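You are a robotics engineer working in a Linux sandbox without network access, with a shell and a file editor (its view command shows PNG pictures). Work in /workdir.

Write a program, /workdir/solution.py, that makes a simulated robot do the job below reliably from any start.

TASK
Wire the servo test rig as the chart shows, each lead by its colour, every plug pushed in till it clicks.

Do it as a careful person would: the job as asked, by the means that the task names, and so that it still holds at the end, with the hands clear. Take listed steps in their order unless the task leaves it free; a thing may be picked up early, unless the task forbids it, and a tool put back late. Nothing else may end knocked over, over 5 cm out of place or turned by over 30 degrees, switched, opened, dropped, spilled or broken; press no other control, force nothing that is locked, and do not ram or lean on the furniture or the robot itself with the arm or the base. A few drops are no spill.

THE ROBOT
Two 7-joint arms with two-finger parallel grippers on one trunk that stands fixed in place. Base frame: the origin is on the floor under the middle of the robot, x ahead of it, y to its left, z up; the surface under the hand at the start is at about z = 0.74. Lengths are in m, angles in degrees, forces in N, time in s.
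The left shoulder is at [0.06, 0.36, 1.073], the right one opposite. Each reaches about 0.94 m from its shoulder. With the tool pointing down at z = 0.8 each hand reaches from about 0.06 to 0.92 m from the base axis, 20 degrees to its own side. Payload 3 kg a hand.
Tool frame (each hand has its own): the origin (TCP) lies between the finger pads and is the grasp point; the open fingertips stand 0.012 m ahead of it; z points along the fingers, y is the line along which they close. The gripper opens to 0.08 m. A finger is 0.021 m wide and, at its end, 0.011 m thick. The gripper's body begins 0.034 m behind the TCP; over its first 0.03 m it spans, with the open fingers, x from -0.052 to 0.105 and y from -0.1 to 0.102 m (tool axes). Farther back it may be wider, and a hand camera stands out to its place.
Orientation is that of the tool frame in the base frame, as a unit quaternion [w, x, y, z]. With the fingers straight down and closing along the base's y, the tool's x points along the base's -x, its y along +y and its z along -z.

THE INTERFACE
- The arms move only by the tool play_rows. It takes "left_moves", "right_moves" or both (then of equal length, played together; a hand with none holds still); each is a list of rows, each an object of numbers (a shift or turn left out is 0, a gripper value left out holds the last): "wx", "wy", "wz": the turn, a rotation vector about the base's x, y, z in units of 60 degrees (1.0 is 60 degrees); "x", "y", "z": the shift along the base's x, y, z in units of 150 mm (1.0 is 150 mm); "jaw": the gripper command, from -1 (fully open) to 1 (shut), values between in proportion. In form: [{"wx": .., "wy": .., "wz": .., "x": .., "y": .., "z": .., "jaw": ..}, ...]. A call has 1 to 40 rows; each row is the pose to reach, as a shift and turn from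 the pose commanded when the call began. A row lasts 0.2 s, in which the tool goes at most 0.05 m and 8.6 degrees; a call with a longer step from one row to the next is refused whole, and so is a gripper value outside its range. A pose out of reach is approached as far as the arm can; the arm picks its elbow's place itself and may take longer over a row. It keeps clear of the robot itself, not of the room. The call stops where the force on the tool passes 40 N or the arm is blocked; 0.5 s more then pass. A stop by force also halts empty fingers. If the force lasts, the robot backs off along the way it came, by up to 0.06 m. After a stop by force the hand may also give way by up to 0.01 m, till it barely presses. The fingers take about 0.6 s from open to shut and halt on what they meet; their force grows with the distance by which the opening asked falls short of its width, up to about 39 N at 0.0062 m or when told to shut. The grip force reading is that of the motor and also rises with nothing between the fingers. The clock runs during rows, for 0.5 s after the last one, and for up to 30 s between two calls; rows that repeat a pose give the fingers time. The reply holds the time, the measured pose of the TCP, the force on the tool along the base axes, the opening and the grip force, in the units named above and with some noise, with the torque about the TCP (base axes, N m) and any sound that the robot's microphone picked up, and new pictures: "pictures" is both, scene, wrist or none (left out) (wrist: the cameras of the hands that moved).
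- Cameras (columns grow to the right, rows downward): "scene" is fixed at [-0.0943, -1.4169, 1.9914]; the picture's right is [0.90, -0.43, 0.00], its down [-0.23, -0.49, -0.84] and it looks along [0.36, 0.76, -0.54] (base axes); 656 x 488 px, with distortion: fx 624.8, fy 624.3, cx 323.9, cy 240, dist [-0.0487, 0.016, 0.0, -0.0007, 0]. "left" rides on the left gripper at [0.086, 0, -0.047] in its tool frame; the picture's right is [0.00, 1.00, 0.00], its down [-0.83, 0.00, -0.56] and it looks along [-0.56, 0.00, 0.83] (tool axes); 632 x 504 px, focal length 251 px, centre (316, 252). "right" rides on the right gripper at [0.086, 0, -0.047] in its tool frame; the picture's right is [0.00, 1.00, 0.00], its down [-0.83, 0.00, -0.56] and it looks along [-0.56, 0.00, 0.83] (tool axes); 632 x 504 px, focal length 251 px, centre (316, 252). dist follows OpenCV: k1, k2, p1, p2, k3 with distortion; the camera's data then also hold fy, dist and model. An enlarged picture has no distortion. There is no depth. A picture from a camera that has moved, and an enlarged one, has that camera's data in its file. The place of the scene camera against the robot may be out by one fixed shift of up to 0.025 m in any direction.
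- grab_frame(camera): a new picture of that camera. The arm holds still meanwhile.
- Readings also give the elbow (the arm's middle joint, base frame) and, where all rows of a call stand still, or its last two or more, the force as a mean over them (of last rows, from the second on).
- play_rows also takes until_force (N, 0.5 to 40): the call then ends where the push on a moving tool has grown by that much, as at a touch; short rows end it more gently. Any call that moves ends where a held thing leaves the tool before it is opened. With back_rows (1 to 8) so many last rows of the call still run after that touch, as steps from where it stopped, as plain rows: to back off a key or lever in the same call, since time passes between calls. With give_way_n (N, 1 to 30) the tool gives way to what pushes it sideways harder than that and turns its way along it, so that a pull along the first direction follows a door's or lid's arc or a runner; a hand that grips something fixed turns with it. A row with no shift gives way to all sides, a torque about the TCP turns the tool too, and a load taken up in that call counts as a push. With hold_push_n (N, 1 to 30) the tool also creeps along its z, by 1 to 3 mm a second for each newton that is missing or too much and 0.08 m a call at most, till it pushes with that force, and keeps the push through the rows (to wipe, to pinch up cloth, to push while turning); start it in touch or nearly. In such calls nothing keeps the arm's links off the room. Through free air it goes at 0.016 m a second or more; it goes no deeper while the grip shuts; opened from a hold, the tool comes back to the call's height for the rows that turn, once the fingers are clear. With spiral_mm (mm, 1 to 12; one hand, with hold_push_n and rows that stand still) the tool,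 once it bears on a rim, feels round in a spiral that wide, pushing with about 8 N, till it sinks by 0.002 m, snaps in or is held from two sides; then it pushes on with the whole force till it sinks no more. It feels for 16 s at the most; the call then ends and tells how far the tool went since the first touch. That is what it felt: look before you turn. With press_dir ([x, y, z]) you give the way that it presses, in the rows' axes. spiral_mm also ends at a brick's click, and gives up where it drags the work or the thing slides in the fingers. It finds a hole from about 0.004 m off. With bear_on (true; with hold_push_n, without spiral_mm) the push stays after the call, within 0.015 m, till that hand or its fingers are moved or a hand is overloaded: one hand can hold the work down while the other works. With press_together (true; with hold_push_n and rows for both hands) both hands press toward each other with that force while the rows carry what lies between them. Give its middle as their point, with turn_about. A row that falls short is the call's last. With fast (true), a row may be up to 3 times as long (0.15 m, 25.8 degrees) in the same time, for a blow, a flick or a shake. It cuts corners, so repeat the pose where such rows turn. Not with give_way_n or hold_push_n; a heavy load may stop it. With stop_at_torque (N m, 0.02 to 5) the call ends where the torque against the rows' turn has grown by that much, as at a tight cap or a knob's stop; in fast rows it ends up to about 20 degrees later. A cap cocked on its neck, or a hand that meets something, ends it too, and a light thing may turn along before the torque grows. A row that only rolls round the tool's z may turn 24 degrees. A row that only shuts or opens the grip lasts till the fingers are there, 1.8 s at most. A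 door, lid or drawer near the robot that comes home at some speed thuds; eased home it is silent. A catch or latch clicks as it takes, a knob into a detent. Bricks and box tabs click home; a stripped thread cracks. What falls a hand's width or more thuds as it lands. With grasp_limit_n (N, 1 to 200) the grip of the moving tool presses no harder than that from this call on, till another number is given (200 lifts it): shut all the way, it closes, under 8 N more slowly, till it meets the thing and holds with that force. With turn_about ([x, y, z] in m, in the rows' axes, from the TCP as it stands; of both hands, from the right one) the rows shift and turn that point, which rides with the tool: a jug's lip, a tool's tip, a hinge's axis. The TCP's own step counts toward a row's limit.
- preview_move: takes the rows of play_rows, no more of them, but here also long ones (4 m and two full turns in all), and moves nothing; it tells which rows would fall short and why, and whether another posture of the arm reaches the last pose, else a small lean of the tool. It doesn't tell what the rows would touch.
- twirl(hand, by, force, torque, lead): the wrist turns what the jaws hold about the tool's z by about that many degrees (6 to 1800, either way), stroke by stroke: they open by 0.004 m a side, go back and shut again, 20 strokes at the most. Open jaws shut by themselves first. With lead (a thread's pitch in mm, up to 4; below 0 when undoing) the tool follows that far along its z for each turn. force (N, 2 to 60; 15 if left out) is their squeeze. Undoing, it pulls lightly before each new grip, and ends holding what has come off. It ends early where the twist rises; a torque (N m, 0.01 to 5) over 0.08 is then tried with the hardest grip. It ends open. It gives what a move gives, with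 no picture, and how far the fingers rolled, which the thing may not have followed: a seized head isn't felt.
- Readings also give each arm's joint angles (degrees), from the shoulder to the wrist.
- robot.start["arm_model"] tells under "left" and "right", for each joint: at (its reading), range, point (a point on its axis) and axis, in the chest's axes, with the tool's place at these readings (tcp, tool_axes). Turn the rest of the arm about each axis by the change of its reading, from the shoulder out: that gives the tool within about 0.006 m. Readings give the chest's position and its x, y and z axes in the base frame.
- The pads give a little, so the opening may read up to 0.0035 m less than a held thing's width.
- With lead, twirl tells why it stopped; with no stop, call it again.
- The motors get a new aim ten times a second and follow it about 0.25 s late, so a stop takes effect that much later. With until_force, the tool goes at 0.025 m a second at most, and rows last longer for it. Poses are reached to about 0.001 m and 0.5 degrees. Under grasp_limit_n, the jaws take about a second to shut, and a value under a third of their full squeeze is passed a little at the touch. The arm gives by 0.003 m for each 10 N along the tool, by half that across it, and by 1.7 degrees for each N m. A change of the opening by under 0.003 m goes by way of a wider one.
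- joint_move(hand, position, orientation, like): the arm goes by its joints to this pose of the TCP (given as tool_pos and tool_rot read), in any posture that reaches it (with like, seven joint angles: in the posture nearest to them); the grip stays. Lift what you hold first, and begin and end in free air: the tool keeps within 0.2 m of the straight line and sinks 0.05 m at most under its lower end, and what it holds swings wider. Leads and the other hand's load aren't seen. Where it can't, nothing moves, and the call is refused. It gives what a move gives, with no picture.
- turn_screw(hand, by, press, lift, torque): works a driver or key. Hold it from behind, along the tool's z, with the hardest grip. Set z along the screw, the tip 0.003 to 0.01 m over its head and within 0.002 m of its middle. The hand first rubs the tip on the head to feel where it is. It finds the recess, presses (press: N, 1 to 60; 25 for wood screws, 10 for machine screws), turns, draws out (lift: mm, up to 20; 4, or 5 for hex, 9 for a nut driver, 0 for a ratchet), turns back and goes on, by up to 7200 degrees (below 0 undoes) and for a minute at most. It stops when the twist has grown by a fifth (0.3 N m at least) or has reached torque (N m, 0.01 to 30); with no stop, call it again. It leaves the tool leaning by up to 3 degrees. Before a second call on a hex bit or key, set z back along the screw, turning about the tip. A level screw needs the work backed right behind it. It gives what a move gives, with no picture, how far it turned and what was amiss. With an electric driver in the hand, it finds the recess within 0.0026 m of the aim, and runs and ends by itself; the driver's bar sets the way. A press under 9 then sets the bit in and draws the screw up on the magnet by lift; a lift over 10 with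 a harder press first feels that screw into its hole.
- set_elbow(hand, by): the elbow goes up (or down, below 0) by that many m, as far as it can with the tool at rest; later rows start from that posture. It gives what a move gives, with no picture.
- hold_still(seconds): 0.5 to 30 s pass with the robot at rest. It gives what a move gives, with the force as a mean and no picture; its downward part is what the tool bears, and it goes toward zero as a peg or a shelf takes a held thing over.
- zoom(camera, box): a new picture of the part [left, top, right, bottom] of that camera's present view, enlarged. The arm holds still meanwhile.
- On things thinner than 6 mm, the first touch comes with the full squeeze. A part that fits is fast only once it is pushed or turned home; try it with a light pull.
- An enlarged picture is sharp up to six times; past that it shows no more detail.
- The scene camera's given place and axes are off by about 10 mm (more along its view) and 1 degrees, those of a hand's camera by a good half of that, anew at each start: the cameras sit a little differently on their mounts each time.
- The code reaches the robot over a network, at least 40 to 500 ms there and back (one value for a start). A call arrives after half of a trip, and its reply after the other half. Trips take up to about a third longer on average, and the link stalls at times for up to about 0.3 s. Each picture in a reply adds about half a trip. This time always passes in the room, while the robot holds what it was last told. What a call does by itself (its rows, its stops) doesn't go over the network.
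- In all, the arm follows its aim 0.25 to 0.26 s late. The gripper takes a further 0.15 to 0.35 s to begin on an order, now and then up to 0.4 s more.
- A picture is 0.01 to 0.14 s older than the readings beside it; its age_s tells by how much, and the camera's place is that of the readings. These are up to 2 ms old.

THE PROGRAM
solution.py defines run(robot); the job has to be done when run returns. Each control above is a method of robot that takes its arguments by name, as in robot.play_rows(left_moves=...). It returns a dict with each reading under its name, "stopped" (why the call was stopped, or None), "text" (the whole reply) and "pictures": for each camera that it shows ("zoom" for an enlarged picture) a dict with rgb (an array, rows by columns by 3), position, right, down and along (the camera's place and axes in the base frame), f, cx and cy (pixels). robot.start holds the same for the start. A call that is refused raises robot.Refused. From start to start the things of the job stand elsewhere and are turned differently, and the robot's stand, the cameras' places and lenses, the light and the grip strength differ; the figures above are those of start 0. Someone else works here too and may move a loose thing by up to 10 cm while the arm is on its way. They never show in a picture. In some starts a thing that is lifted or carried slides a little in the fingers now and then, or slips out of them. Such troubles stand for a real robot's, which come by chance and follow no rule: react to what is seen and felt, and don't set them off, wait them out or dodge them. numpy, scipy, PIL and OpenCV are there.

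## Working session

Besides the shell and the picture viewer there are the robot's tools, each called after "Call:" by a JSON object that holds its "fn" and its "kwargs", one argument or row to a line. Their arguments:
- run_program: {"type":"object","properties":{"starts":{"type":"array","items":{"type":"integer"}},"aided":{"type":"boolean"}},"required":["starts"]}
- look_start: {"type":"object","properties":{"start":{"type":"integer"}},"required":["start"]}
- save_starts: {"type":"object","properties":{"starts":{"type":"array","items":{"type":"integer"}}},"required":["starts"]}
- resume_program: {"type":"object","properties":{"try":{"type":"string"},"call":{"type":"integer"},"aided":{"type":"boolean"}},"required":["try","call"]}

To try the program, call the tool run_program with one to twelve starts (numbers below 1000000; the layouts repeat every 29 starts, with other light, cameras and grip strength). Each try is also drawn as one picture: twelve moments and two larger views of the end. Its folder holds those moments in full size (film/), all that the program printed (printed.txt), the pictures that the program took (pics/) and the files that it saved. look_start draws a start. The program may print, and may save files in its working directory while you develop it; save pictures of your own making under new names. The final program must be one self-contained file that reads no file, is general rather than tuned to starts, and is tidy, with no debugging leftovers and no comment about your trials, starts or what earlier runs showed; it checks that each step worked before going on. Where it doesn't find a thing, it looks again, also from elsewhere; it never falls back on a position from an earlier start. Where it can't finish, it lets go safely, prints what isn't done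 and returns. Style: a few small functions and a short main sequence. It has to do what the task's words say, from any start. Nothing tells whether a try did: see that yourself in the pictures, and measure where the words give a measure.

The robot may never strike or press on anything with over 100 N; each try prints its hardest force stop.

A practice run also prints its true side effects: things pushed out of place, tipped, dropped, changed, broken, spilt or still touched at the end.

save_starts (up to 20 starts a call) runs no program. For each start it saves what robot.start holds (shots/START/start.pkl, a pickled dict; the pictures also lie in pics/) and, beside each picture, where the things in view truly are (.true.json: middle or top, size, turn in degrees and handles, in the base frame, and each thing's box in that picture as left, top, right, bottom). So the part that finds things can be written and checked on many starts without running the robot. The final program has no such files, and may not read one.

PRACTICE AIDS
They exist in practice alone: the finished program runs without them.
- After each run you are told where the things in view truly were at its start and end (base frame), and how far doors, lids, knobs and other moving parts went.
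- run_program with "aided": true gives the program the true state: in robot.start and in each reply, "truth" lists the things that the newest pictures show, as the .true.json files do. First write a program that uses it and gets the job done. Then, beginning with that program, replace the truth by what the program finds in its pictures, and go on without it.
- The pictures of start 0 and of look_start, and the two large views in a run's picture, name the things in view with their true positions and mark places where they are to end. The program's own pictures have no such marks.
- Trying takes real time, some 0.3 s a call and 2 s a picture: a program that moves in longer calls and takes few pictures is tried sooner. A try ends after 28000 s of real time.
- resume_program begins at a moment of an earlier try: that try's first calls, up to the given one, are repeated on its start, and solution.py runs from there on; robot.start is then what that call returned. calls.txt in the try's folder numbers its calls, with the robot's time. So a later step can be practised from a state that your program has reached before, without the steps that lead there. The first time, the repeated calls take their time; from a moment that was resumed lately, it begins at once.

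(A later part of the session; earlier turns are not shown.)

Call:
{"fn": "run_program", "kwargs": {
  "starts": [0,1,3],
  "aided": true
}}

```text
start 0: the program ran to its end; ended at 464 s after 300 calls; force stops 0; side effects: none; picture: runs/008_start0/film.png
truly, at the start (base frame, m): yellow stop lead middle [0.569, 0.209, 0.743]; yellow stop plug middle [0.674, 0.199, 0.747], turned -110.0 degrees; yellow stop plug middle [0.656, 0.15, 0.747], turned -110.0 degrees; red power lead middle [0.54, 0.337, 0.743]; red power plug middle [0.636, 0.375, 0.747], turned -83.0 degrees; red power plug middle [0.642, 0.323, 0.747], turned -83.0 degrees; green bus lead middle [0.587, -0.111, 0.743]; green bus plug middle [0.669, -0.046, 0.747], turned -66.0 degrees; green bus plug middle [0.69, -0.094, 0.747], turned -66.0 degrees; white bus lead middle [0.605, 0.056, 0.743]; white bus plug middle [0.698, 0.104, 0.747], turned -77.0 degrees; white bus plug middle [0.71, 0.054, 0.747], turned -77.0 degrees; green trial ball middle [0.715, -0.295, 0.758], turned 90.0 degrees; red trial ball middle [0.715, -0.345, 0.758], turned 90.0 degrees; orange jaw middle [0.566, -0.386, 0.748], turned 120.0 degrees; white jaw middle [0.628, -0.387, 0.748], turned 120.0 degrees
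truly, at the end (base frame, m): yellow stop lead middle [0.663, 0.296, 0.761]; yellow stop plug middle [0.752, 0.385, 0.782], turned -90.0 degrees; yellow stop plug middle [0.753, 0.213, 0.782], turned -90.0 degrees; red power lead middle [0.648, 0.216, 0.758]; red power plug middle [0.737, 0.291, 0.748], turned -72.0 degrees; red power plug middle [0.75, 0.165, 0.781], turned -90.0 degrees; green bus lead middle [0.664, 0.026, 0.763]; green bus plug middle [0.753, 0.117, 0.782], turned -90.0 degrees; green bus plug middle [0.753, -0.063, 0.782], turned -90.0 degrees; white bus lead middle [0.651, -0.054, 0.752]; white bus plug middle [0.736, 0.038, 0.747], turned -60.0 degrees; white bus plug middle [0.752, -0.107, 0.781], turned -90.0 degrees; orange jaw middle [0.566, -0.386, 0.748], turned 120.0 degrees; white jaw middle [0.628, -0.387, 0.748], turned 120.0 degrees; yellow trial ball middle [0.715, -0.395, 0.758], turned 90.0 degrees; red trial ball middle [0.715, -0.345, 0.758], turned 90.0 degrees

start 1: the program crashed; ended at 41 s after 35 calls; force stops 0; side effects: none; picture: runs/008_start1/film.png
truly, at the start (base frame, m): yellow stop lead middle [0.578, 0.179, 0.743]; yellow stop plug middle [0.666, 0.235, 0.747], turned -72.0 degrees; yellow stop plug middle [0.682, 0.185, 0.747], turned -72.0 degrees; red power lead middle [0.605, 0.33, 0.743]; red power plug middle [0.708, 0.332, 0.747], turned -104.0 degrees; red power plug middle [0.696, 0.281, 0.747], turned -104.0 degrees; green bus lead middle [0.561, -0.119, 0.743]; green bus plug middle [0.661, -0.086, 0.747], turned -86.0 degrees; green bus plug middle [0.664, -0.138, 0.747], turned -86.0 degrees; white bus lead middle [0.579, 0.009, 0.743]; white bus plug middle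 [0.68, 0.034, 0.747], turned -90.0 degrees; white bus plug middle [0.68, -0.018, 0.747], turned -90.0 degrees; green trial ball middle [0.715, -0.345, 0.758], turned 90.0 degrees; red trial ball middle [0.715, -0.395, 0.758], turned 90.0 degrees
truly, at the end (base frame, m): yellow stop lead middle [0.578, 0.179, 0.743]; yellow stop plug middle [0.666, 0.235, 0.747], turned -72.0 degrees; yellow stop plug middle [0.682, 0.185, 0.747], turned -72.0 degrees; red power lead middle [0.605, 0.33, 0.743]; red power plug middle [0.708, 0.332, 0.747], turned -104.0 degrees; red power plug middle [0.696, 0.281, 0.747], turned -104.0 degrees; green bus lead middle [0.561, -0.119, 0.743]; green bus plug middle [0.661, -0.086, 0.747], turned -86.0 degrees; green bus plug middle [0.664, -0.138, 0.747], turned -86.0 degrees; white bus lead middle [0.579, 0.009, 0.743]; white bus plug middle [0.68, 0.034, 0.747], turned -90.0 degrees; white bus plug middle [0.68, -0.018, 0.747], turned -90.0 degrees; green trial ball middle [0.715, -0.345, 0.758], turned 90.0 degrees; red trial ball middle [0.715, -0.395, 0.758], turned 90.0 degrees; white jaw middle [0.628, -0.437, 0.748], turned 120.0 degrees; yellow trial ball middle [0.715, -0.445, 0.758], turned 90.0 degrees
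Traceback (most recent call last):
  File "solution.py", line 409, in run
    try: _run(ROBOT)
         ~~~~^^^^^^^
  File "solution.py", line 354, in run
    ok = calibrate(use(s)); log('calib', ok, hands[s].rig.pose, hands[s].mount, len(fit_rig.found), np.median(abs(fit_rig.res), 0))
                                             ^^^^^^^^^^^^^^^^^
AttributeError: 'NoneType' object has no attribute 'pose'

start 3: the program ran to its end; ended at 398 s after 319 calls; force stops 0; side effects: none; picture: runs/008_start3/film.png
truly, at the start (base frame, m): yellow stop lead middle [0.591, 0.05, 0.743]; yellow stop plug middle [0.677, 0.109, 0.747], turned -70.0 degrees; yellow stop plug middle [0.695, 0.06, 0.747], turned -70.0 degrees; red power lead middle [0.554, 0.293, 0.743]; red power plug middle [0.655, 0.272, 0.747], turned -116.0 degrees; red power plug middle [0.632, 0.226, 0.747], turned -116.0 degrees; green bus lead middle [0.594, -0.213, 0.743]; green bus plug middle [0.672, -0.143, 0.747], turned -62.0 degrees; green bus plug middle [0.696, -0.189, 0.747], turned -62.0 degrees; white bus lead middle [0.56, -0.043, 0.743]; white bus plug middle [0.66, -0.014, 0.747], turned -88.0 degrees; white bus plug middle [0.662, -0.066, 0.747], turned -88.0 degrees; green trial ball middle [0.715, -0.395, 0.758], turned 90.0 degrees
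truly, at the end (base frame, m): yellow stop lead middle [0.663, 0.199, 0.763]; yellow stop plug middle [0.753, 0.285, 0.782], turned -89.0 degrees; yellow stop plug middle [0.753, 0.113, 0.782], turned -90.0 degrees; red power lead middle [0.655, 0.132, 0.763]; red power plug middle [0.751, 0.195, 0.782], turned -90.0 degrees; red power plug middle [0.745, 0.065, 0.782], turned -90.0 degrees; green bus lead middle [0.418, -0.213, 0.743]; green bus plug middle [0.479, -0.078, 0.747], turned -42.0 degrees; green bus plug middle [0.495, -0.344, 0.747], turned -144.0 degrees; white bus lead middle [0.606, -0.118, 0.743]; white bus plug middle [0.739, -0.063, 0.747], turned -76.0 degrees; white bus plug middle [0.591, -0.262, 0.747], turned -177.0 degrees
```

```bash
cd /workdir/runs; for d in 008*; do echo == $d; cut -c1-250 $d/log.txt; done
```

```text
== 008_start0
calib True [0.7647, 0.1645, 0.7814, -0.2501] [0.0028, -0.0025, 0.0004, 0.0095, -0.0069, 0.0113] 19 [0.0565, 0.0524]
calib True [0.7648, 0.1653, 0.7807, 0.0913] [0.0018, -0.0002, 0.0071, -0.0116, -0.004, 0.0105] 21 [0.0501, 0.069]
start w696,-61,13 w708,-111,13 y672,35,-20 y654,-14,-20 g667,-212,24 g688,-260,24 r636,210,7 r642,158,7
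   pick 38 green [0.6672, -0.0468, 0.747] 24.0 yaw 24.0 back 0.0045 ok True width 0.0149
park 44 w696,-61,13 w708,-111,13 y672,35,-20 y654,-14,-20 g478,-146,71 g632,-266,14 r636,210,7 r642,158,7
   pick 52 green [0.6321, -0.1005, 0.747] 14.0 yaw 14.0 back 0.0045 ok True width 0.0149
park 58 w696,-61,13 w708,-111,13 y672,35,-20 y654,-14,-20 g481,-149,47 g496,-412,-54 r636,210,7 r642,158,7
   pick 66 white [0.7081, 0.0536, 0.747] 13.0 yaw 13.0 back 0.0045 ok True width 0.0149
park 72 w684,-74,40 w586,-341,-75 y672,35,-20 y654,-14,-20 g481,-149,47 g496,-412,-54 r636,210,7 r642,158,7
   pick 81 red [0.6415, 0.3229, 0.747] 7.0 yaw 7.0 back 0.0045 ok True width 0.0152
park 87 w684,-74,40 w586,-341,-75 y672,35,-20 y654,-14,-20 g481,-149,47 g496,-412,-54 r586,212,-16 r478,95,-61
   pick 95 red [0.5855, 0.3771, 0.747] -16.0 yaw -16.0 back 0.0045 ok True width 0.0149
park 101 w684,-74,40 w586,-341,-75 y672,35,-20 y654,-14,-20 g481,-149,47 g496,-412,-54 r498,363,54 r480,99,-53
   pick 109 yellow [0.6717, 0.1999, 0.747] -20.0 yaw -20.0 back 0.0045 ok True width 0.0149
park 115 w684,-74,40 w586,-341,-75 y586,271,75(z748,p0) y651,-5,-46 g481,-149,47 g496,-412,-54 r498,363,54 r480,99,-53
   pick 123 yellow [0.6513, 0.1598, 0.747] -46.0 yaw -46.0 back 0.0045 ok True width 0.015
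   held 128 [0.0048, 0.0, -0.0068] -1.0 0 0.015
   enter True [0.0083, 0.0005, 0.0008] [-2.8, 0.7, 2.1]
   push [-0.0006, 0.0004, 0.0008] [-12.4, 1.1, 4.4] True
insert 137 controller STOP w684,-74,40 w586,-341,-75 y594,249,90 y750,48,0(z782,p0) g481,-149,47 g496,-412,-54 r498,363,54 r480,99,-53
   pick 145 yellow [0.594, 0.4145, 0.747] 90.0 yaw 90.0 back 0.0045 ok True width 0.0149
   held 150 [0.0056, 0.0001, -0.0078] 0.0 5 0.0148
   enter True [0.0076, 0.0004, -0.0012] [-3.7, 1.3, -3.6]
   push [-0.0018, 0.0003, -0.0005] [-16.1, 0.5, 1.8] True
insert 160 emergency stop OUT w684,-74,40 w586,-341,-75 y750,220,0(z782,p1) y750,48,0(z782,p0) g481,-149,47 g496,-412,-54 r498,363,54 r480,99,-53
   pick 169 white [0.6845, 0.0907, 0.747] 40.0 yaw 40.0 back 0.0045 ok True width 0.015
   held 174 [0.0043, 0.0, -0.0068] 0.0 0 0.015
   enter False [0.0046, -0.0003, 0.0006] [-0.4, 0.4, -0.6]
insert 183 wrist servo IN w737,-122,13 w593,-326,-87 y750,220,0(z782,p1) y750,48,0(z782,p0) g481,-149,47 g496,-412,-54 r498,363,54 r480,99,-53
   pick 191 white [0.5929, -0.161, 0.747] -87.0 yaw -87.0 back 0.0045 ok True width 0.0151
   held 196 [0.0046, 0.0002, -0.0079] 0.0 4 0.0151
   enter True [0.0084, 0.0, -0.0001] [-2.3, 0.2, -1.4]
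   push [-0.0011, -0.0003, -0.0] [-16.1, -3.0, 3.5] True
insert 206 base servo OUT w734,-128,30 w750,-272,0(z781,p2) y750,220,0(z782,p1) y750,48,0(z782,p0) g481,-149,47 g496,-412,-54 r498,363,54 r480,99,-53
   pick 214 green [0.4806, 0.0165, 0.747] 47.0 yaw 47.0 back 0.0045 ok True width 0.0146
   held 219 [0.0049, -0.0007, -0.0072] 1.0 -1 0.0146
   enter True [0.0089, -0.0008, 0.0003] [-3.4, -2.2, 1.5]
   push [-0.0001, 0.0003, 0.0009] [-23.7, -9.5, 4.8] True
insert 228 controller BUS w734,-128,30 w750,-272,0(z781,p2) y750,220,0(z782,p1) y750,48,0(z782,p0) g751,-48,0(z782,p0) g540,-242,-108 r498,363,54 r480,99,-53
   pick 236 green [0.5396, -0.0761, 0.747] -108.0 yaw -108.0 back 0.0045 ok True width 0.015
   held 241 [0.0044, 0.0005, -0.0068] 0.0 0 0.015
   enter True [0.008, 0.0001, 0.0005] [-3.9, -1.0, 1.4]
   push [-0.0012, -0.0001, 0.0014] [-16.8, -3.3, 6.2] True
insert 251 base servo IN w734,-128,30 w750,-272,0(z781,p2) y750,220,0(z782,p1) y750,48,0(z782,p0) g751,-48,0(z782,p0) g751,-228,0(z782,p0) r498,363,54 r480,99,-53
   pick 260 red [0.4797, 0.2644, 0.747] -53.0 yaw -53.0 back 0.0045 ok True width 0.0151
   held 265 [0.0035, -0.0004, -0.0075] 0.0 3 0.0152
   enter True [0.0073, 0.0002, -0.0006] [-5.3, 1.0, -0.2]
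   push [-0.001, 0.0005, -0.0007] [-12.0, 0.1, 1.2] True
insert 275 controller POWER w734,-128,30 w750,-272,0(z781,p2) y750,220,0(z782,p1) y750,48,0(z782,p0) g751,-48,0(z782,p0) g751,-228,0(z782,p0) r543,187,106 r750,0,0(z781,p2)
   pick 283 red [0.5431, 0.3525, 0.747] 106.0 yaw 106.0 back 0.0045 ok True width 0.0151
   held 288 [0.0057, -0.0004, -0.0062] 0.0 0 0.0151
   enter False [0.0031, -0.0001, 0.0006] [0.6, -0.4, 1.1]
insert 296 power unit OUT w734,-128,30 w750,-272,0(z781,p2) y750,220,0(z782,p1) y750,48,0(z782,p0) g751,-48,0(z782,p0) g751,-228,0(z782,p0) r737,126,18(z748,p-1) r750,0,0(z781,p2)
real time 610 calls 300 pictures 59
== 008_start1
calib True [0.764, 0.1157, 0.7815, -0.5963] [0.0029, 0.0019, 0.0023, 0.0131, -0.0022, 0.0185] 19 [0.0504, 0.0932]
real time 50 calls 35 pictures 16
== 008_start3
calib True [0.7651, 0.0652, 0.782, 0.1227] [0.002, -0.0012, -0.0067, 0.0039, -0.0023, -0.0064] 20 [0.0298, 0.0665]
calib True [0.7654, 0.0651, 0.7818, -0.4359] [-0.0022, -0.0015, 0.01, 0.0026, -0.0099, 0.0055] 20 [0.0587, 0.063]
start w658,-79,2 w660,-131,2 y675,43,20 y693,-6,20 g670,-209,28 g694,-255,28 r655,207,-26 r632,161,-26
   pick 66 green [0.6702, -0.1439, 0.747] 28.0 yaw 28.0 back 0.0045 ok True width 0.0154
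park 72 w658,-79,2 w660,-131,2 y675,43,20 y693,-6,20 g477,-141,74 g636,-261,12 r655,207,-26 r632,161,-26
   pick 80 green [0.636, -0.1964, 0.747] 12.0 yaw 12.0 back 0.0045 ok True width 0.0154
park 86 w658,-79,2 w660,-131,2 y675,43,20 y693,-6,20 g478,-144,48 g494,-407,-54 r655,207,-26 r632,161,-26
   pick 94 white [0.66, -0.0661, 0.747] 2.0 yaw 2.0 back 0.0045 ok True width 0.0151
park 100 w660,-85,33 w584,-340,-73 y675,43,20 y693,-6,20 g478,-144,48 g494,-407,-54 r655,207,-26 r632,161,-26
   pick 109 red [0.6316, 0.2262, 0.747] -26.0 yaw -26.0 back 0.0045 ok True width 0.0151
park 115 w660,-85,33 w584,-340,-73 y675,43,20 y693,-6,20 g478,-144,48 g494,-407,-54 r651,207,-15 r480,95,-84
   pick 123 red [0.6505, 0.2721, 0.747] -15.0 yaw -15.0 back 0.0045 ok True width 0.0149
park 129 w660,-85,33 w584,-340,-73 y675,43,20 y693,-6,20 g478,-144,48 g494,-407,-54 r496,363,55 r484,101,-49
   pick 137 yellow [0.6747, 0.1081, 0.747] 20.0 yaw 20.0 back 0.0045 ok True width 0.0148
park 143 w660,-85,33 w584,-340,-73 y587,272,77 y686,10,-39 g478,-144,48 g494,-407,-54 r496,363,55 r484,101,-49
   pick 151 yellow [0.6861, 0.0746, 0.747] -39.0 yaw -32.0 back 0.0045 ok True width 0.0151
   held 156 [0.0024, 0.0005, -0.0081] 0.0 0 0.0151
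   enter True [0.0085, -0.0003, 0.0011] [-3.6, -0.8, 0.6]
   push [-0.0002, -0.0001, -0.0001] [-10.8, 0.6, 2.2] True
insert 166 controller STOP w660,-85,33 w584,-340,-73 y594,251,91 y750,48,0(z782,p0) g478,-144,48 g494,-407,-54 r496,363,55 r484,101,-49
   pick 174 yellow [0.594, 0.3155, 0.747] 91.0 yaw 91.0 back 0.0045 ok True width 0.0148
   held 179 [0.004, 0.0005, -0.0083] 1.0 0 0.0148
   enter True [0.0079, -0.0007, 0.0007] [-4.9, 0.3, 4.2]
   push [-0.0004, -0.0003, 0.0009] [-9.7, -0.4, 3.4] True
insert 189 emergency stop OUT w660,-85,33 w584,-340,-73 y751,220,1(z782,p0) y750,48,0(z782,p0) g478,-144,48 g494,-407,-54 r496,363,55 r484,101,-49
   pick 198 white [0.6603, -0.0201, 0.747] 33.0 yaw 33.0 back 0.0045 ok True width 0.0148
   held 203 [0.0042, -0.0005, -0.01] 0.0 1 0.0147
   enter False [0.0063, 0.0005, 0.0008] [-1.0, -2.0, -0.8]
insert 212 wrist servo IN w737,-129,14 w591,-325,-87 y751,220,1(z782,p0) y750,48,0(z782,p0) g478,-144,48 g494,-407,-54 r496,363,55 r484,101,-49
   pick 220 white [0.5909, -0.26, 0.747] -87.0 yaw -87.0 back 0.0045 ok True width 0.0002
   held 225 [0.0149, 0.1267, -0.0985] 14.0 0 0.0002
   enter True [0.0089, -0.0007, -0.0015] [0.1, 0.5, -0.2]
   push [0.0089, 0.0165, 0.0556] [0.3, 0.2, -0.3] False
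   push2 [0.0115, 0.0166, 0.0563] [0.2, -0.1, -0.2] False
insert 233 base servo OUT w737,-129,14 w591,-325,-87 y751,220,1(z782,p0) y750,48,0(z782,p0) g478,-144,48 g494,-407,-54 r496,363,55 r484,101,-49
   pick 240 green [0.4777, -0.0795, 0.747] 48.0 yaw 48.0 back 0.0045 ok True width 0.0
   held 245 [-0.2186, -0.1043, -0.1207] 48.0 0 0.0
   enter True [0.003, -0.0024, -0.0004] [0.6, 0.4, 0.3]
   push [-0.2675, 0.0028, -0.0352] [0.2, 0.1, 0.6] False
   push2 [-0.2653, 0.001, -0.0344] [-0.3, -1.0, -0.2] False
insert 253 controller BUS w737,-129,14 w591,-325,-87 y751,220,1(z782,p0) y750,48,0(z782,p0) g478,-144,48 g494,-407,-54 r496,363,55 r484,101,-49
   pick 260 green [0.4938, -0.3424, 0.747] -54.0 yaw -54.0 back 0.0045 ok True width 0.0003
   held 265 [-0.0324, -0.0329, -0.162] 48.0 0 0.0003
   enter True [0.0091, -0.0005, 0.0] [0.2, -0.5, -0.4]
   push [-0.2046, 0.1161, 0.1192] [0.3, 0.3, -0.5] False
   push2 [-0.2009, 0.1155, 0.1184] [0.5, 0.2, -0.1] False
insert 273 base servo IN w737,-129,14 w591,-325,-87 y751,220,1(z782,p0) y750,48,0(z782,p0) g478,-144,48 g494,-407,-54 r496,363,55 r484,101,-49
   pick 281 red [0.4837, 0.1654, 0.747] -49.0 yaw -49.0 back 0.0045 ok True width 0.015
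   held 286 [0.0053, -0.0004, -0.0065] -1.0 0 0.015
   enter False [0.007, -0.0001, 0.0] [0.8, 0.0, -0.6]
insert 292 controller POWER w737,-129,14 w591,-325,-87 y751,220,1(z782,p0) y750,48,0(z782,p0) g478,-144,48 g494,-407,-54 r547,188,101 r744,-0,0(z782,p0)
   pick 300 red [0.5471, 0.2525, 0.747] 101.0 yaw 101.0 back 0.0045 ok True width 0.015
   held 305 [0.005, -0.0003, -0.0075] 1.0 0 0.015
   enter True [0.0077, -0.0001, 0.0003] [-6.0, -1.3, -0.5]
   push [-0.0008, -0.0003, -0.0003] [-12.6, -0.2, 4.2] True
insert 315 power unit OUT w737,-129,14 w591,-325,-87 y751,220,1(z782,p0) y750,48,0(z782,p0) g478,-144,48 g494,-407,-54 r750,130,0(z782,p0) r744,-0,0(z782,p0)
real time 516 calls 319 pictures 73
```

```bash
cd /workdir && ls && ls src dev runs && cat src/a_base.py src/b_rig.py
```

```text
dev
pics
runs
shots
solution.py
src
start0
dev:
aided1.py
ba.pkl
ba.py
e1.py
e2.py
e3.py
e4.py
e5.py
lib0.py
mont.py
proxy.py
q.py
q2.py
q3.py
q4.py
t1.py
t2.py

runs:
003_start0
004_start0
004_start13
004_start2
005_start0
006_start0
007_start0
008_start0
008_start1
008_start3

src:
a_base.py
b_rig.py
c_hand.py
"""Wire the servo test rig as its chart shows, each plug pushed in till it clicks.

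The leads are first laid out clear of the rig, since a springy lead shoves its loose plug against the
modules when the other plug is carried to its socket. Lengths are in m, angles in degrees, forces in N.
"""
from collections import namedtuple

import cv2
import numpy as np
from scipy.optimize import least_squares
from scipy.spatial.transform import Rotation

UP = np.array([0.0, 0.0, 1.0])
CAMERA_AT = np.array([0.086, 0.0, -0.047])
CAMERA_AXES = np.array([[0, 1, 0], [-0.8268, 0, -0.5625], [-0.5625, 0, 0.8268]]).T
TILT = 15.0

# A socket: its place to the left of POWER, half width and half height, corner radius, its panel's brightness.
Socket = namedtuple("Socket", "left half corner panel")
SOCKETS = {
    "emergency stop OUT": Socket(0.220, (0.0023, 0.0023), 0.0023, 0.9),
    "power unit OUT": Socket(0.130, (0.0033, 0.0033), 0.0033, 1.0),
    "controller STOP": Socket(0.048, (0.0023, 0.0023), 0.0023, 0.35),
    "controller POWER": Socket(0.0, (0.0033, 0.0033), 0.0033, 0.35),
    "controller BUS": Socket(-0.048, (0.0065, 0.0045), 0.0, 0.35),
    "wrist servo IN": Socket(-0.118, (0.0065, 0.0045), 0.0, 0.05),
    "wrist servo OUT": Socket(-0.162, (0.0065, 0.0045), 0.0, 0.05),
    "base servo IN": Socket(-0.228, (0.0065, 0.0045), 0.0, 0.05),
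    "base servo OUT": Socket(-0.272, (0.0065, 0.0045), 0.0, 0.05),
}
SOCKET_HEIGHT = 0.042


def turn(yaw, tilt=0.0, roll=0.0):
    """Axes (forward, left, up) after a turn to the left, a lift of the nose and a roll."""
    return Rotation.from_euler("ZYX", [yaw, -tilt, roll], degrees=True).as_matrix()


def tool_axes(yaw, tilt=TILT, roll=0.0):
    """The tool's axes with the fingers down and leaning forward by tilt, the camera behind them."""
    return turn(yaw, 0.0, roll) @ turn(0.0, tilt) @ np.diag([-1.0, 1.0, -1.0])


def grid(origin, rows, columns, size, step):
    """Points on a plane round origin, as a picture of half sizes `size` whose axes are rows and columns."""
    a, b = (np.arange(-round(s / step), round(s / step) + 1) * step for s in size)
    return origin + a[:, None, None] * rows + b[None, :, None] * columns


class View:
    """A hand camera's picture, with the pose of the tool it was taken at and the error of the mount."""

    def __init__(self, picture, tcp, mount):
        axes = np.stack([picture[k] for k in ("right", "down", "along")], 1)
        self.tool = Rotation.from_matrix(axes @ CAMERA_AXES.T).as_matrix()
        self.tcp, self.rgb, self.f = np.array(tcp), picture["rgb"].astype(np.float32), picture["f"]
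        self.centre = np.array([picture["cx"], picture["cy"]]) - 0.5
        self.set_mount(mount)

    def set_mount(self, mount):
        self.eye = self.tcp + self.tool @ (CAMERA_AT + mount[:3])
        self.axes = self.tool @ Rotation.from_rotvec(mount[3:]).as_matrix() @ CAMERA_AXES

    def project(self, points):
        local = (points - self.eye) @ self.axes
        return self.f * local[..., :2] / np.maximum(local[..., 2:], 1e-3) + self.centre

    def on_plane(self, pixels, point, normal):
        rays = np.c_[(pixels - self.centre) / self.f, np.ones(len(pixels))] @ self.axes.T
        return self.eye + rays * ((point - self.eye) @ normal / (rays @ normal))[:, None]

    def sample(self, points, image=None):
        """The picture's colours at these points, NaN outside it."""
        return cv2.remap(self.rgb if image is None else image, self.project(points).astype(np.float32), None,
                         cv2.INTER_LINEAR, borderMode=cv2.BORDER_CONSTANT, borderValue=(np.nan,) * 3)


class Rig:
    """Where the rig stands: the POWER socket and the turn of the front panels."""

    def __init__(self, pose):
        self.pose, self.origin, self.yaw = np.array(pose), np.array(pose[:3]), pose[3]
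        self.axes, self.bench = turn(pose[3]), pose[2] - SOCKET_HEIGHT

    def point(self, ahead, left, up=0.0):
        return self.origin + self.axes @ [ahead, left, up]

    def local(self, points):
        return (points - self.origin) @ self.axes

    def socket(self, name):
        return self.point(0.0, SOCKETS[name].left)


def spot_rig(view, bench=0.74):
    """A rough place of the rig from the foot of the blue controller, or None."""
    points = grid(np.array([0.72, 0.05, bench + 0.004]), np.eye(3)[0], np.eye(3)[1], (0.22, 0.45), 0.001)
    top = view.sample(points)
    red, green, blue = np.moveaxis(np.nan_to_num(top / np.nanmedian(top[:200], (0, 1))), 2, 0)
    mask = ((red < 0.6 * blue) & (green < 0.8 * blue) & (blue > 0.25)).astype(np.uint8)
    _, labels, stats, _ = cv2.connectedComponentsWithStats(cv2.morphologyEx(mask, cv2.MORPH_CLOSE, np.ones((5, 5))))
    for label in 1 + np.argsort(-stats[1:, cv2.CC_STAT_AREA])[:3]:
        blob = points[labels == label]
        front = np.percentile(blob[:, 0], 1)
        foot = blob[blob[:, 0] < front + 0.01, 1]
        if len(blob) > 3000 and 0.13 < np.ptp(foot) < 0.175:
            return Rig([front, (foot.min() + foot.max()) / 2, bench + SOCKET_HEIGHT, 0.0])
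    return None


def match_socket(view, rig, name, reach, step=0.00025):
    """The pixel where the socket shows within reach of its expected place, or None."""
    socket, middle = SOCKETS[name], rig.socket(name)
    size = np.array(socket.half[::-1]) + 0.0035
    off = np.abs(grid(np.zeros(2), np.eye(2)[1], np.eye(2)[0], size, step)) - socket.half + socket.corner
    outside = np.linalg.norm(np.maximum(off, 0), axis=2) + np.minimum(off.max(2), 0) - socket.corner
    drawn = np.interp(outside, np.array([-0.5, 0.5, 2.3, 3.3]) * step, [0, 1, 1, socket.panel]).astype(np.float32)
    pixel = np.linalg.norm(middle - view.eye) / view.f / step
    slant = max((middle - view.eye) @ rig.axes[:, 0] / np.linalg.norm(middle - view.eye), 0.3)
    drawn = cv2.GaussianBlur(drawn, (0, 0), 0.7 * pixel, sigmaY=0.7 * pixel / slant)
    seen = view.sample(grid(middle, UP, rig.axes[:, 1], size + reach, step)).mean(2)
    if np.isnan(seen).any():
        return None
    score = cv2.matchTemplate(seen, drawn, cv2.TM_CCOEFF_NORMED)
    i, j = np.unravel_index(score[1:-1, 1:-1].argmax(), np.subtract(score.shape, 2))
    peak = score[i:i + 3, j:j + 3]
    if peak[1, 1] < max(0.6, peak.max()):
        return None
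    fine = [(a - c) / (2 * (a - 2 * b + c)) for a, b, c in (peak[:, 1], peak[1])]
    up, left = (np.array([i, j]) + 1 + fine - np.subtract(score.shape, 1) / 2) * step
    return view.project(rig.point(0.0, socket.left + left, up))


def fit_rig(views, rig):
    """The rig's pose and the camera's mount error that best explain the sockets in all views, or None."""
    fit, unit = np.r_[rig.pose, np.zeros(6)], np.array([0.01, 0.01, 0.01, 1.0] + [0.005] * 3 + [0.01] * 3)
    start = fit.copy()

    def misses(guess, found):
        for view in views:
            view.set_mount(guess[4:])
        rig = Rig(guess[:4])
        off = [(v.project(rig.socket(name)) - pixel) * np.linalg.norm(rig.socket(name) - v.eye) / v.f
               for v, name, pixel in found]
        return np.r_[np.ravel(off) / 0.00015, 0.3 * (guess - start) / unit]

    for reach, scale in ((0.012, 10.0), (0.005, 3.0), (0.002, 1.0)):
        misses(fit, [])
        found = [(v, name, match_socket(v, Rig(fit[:4]), name, reach)) for v in views for name in SOCKETS]
        found = [item for item in found if item[2] is not None]
        fit = least_squares(misses, fit, args=(found,), x_scale=unit, loss="cauchy", f_scale=scale).x
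    good = np.linalg.norm(misses(fit, found)[:-10].reshape(-1, 2), axis=1) < 4
    fit_rig.found, fit_rig.res = found, misses(fit, found)[:-10].reshape(-1, 2) * .15
    return (Rig(fit[:4]), fit[4:]) if good.sum() >= 3 * len(views) else None
```

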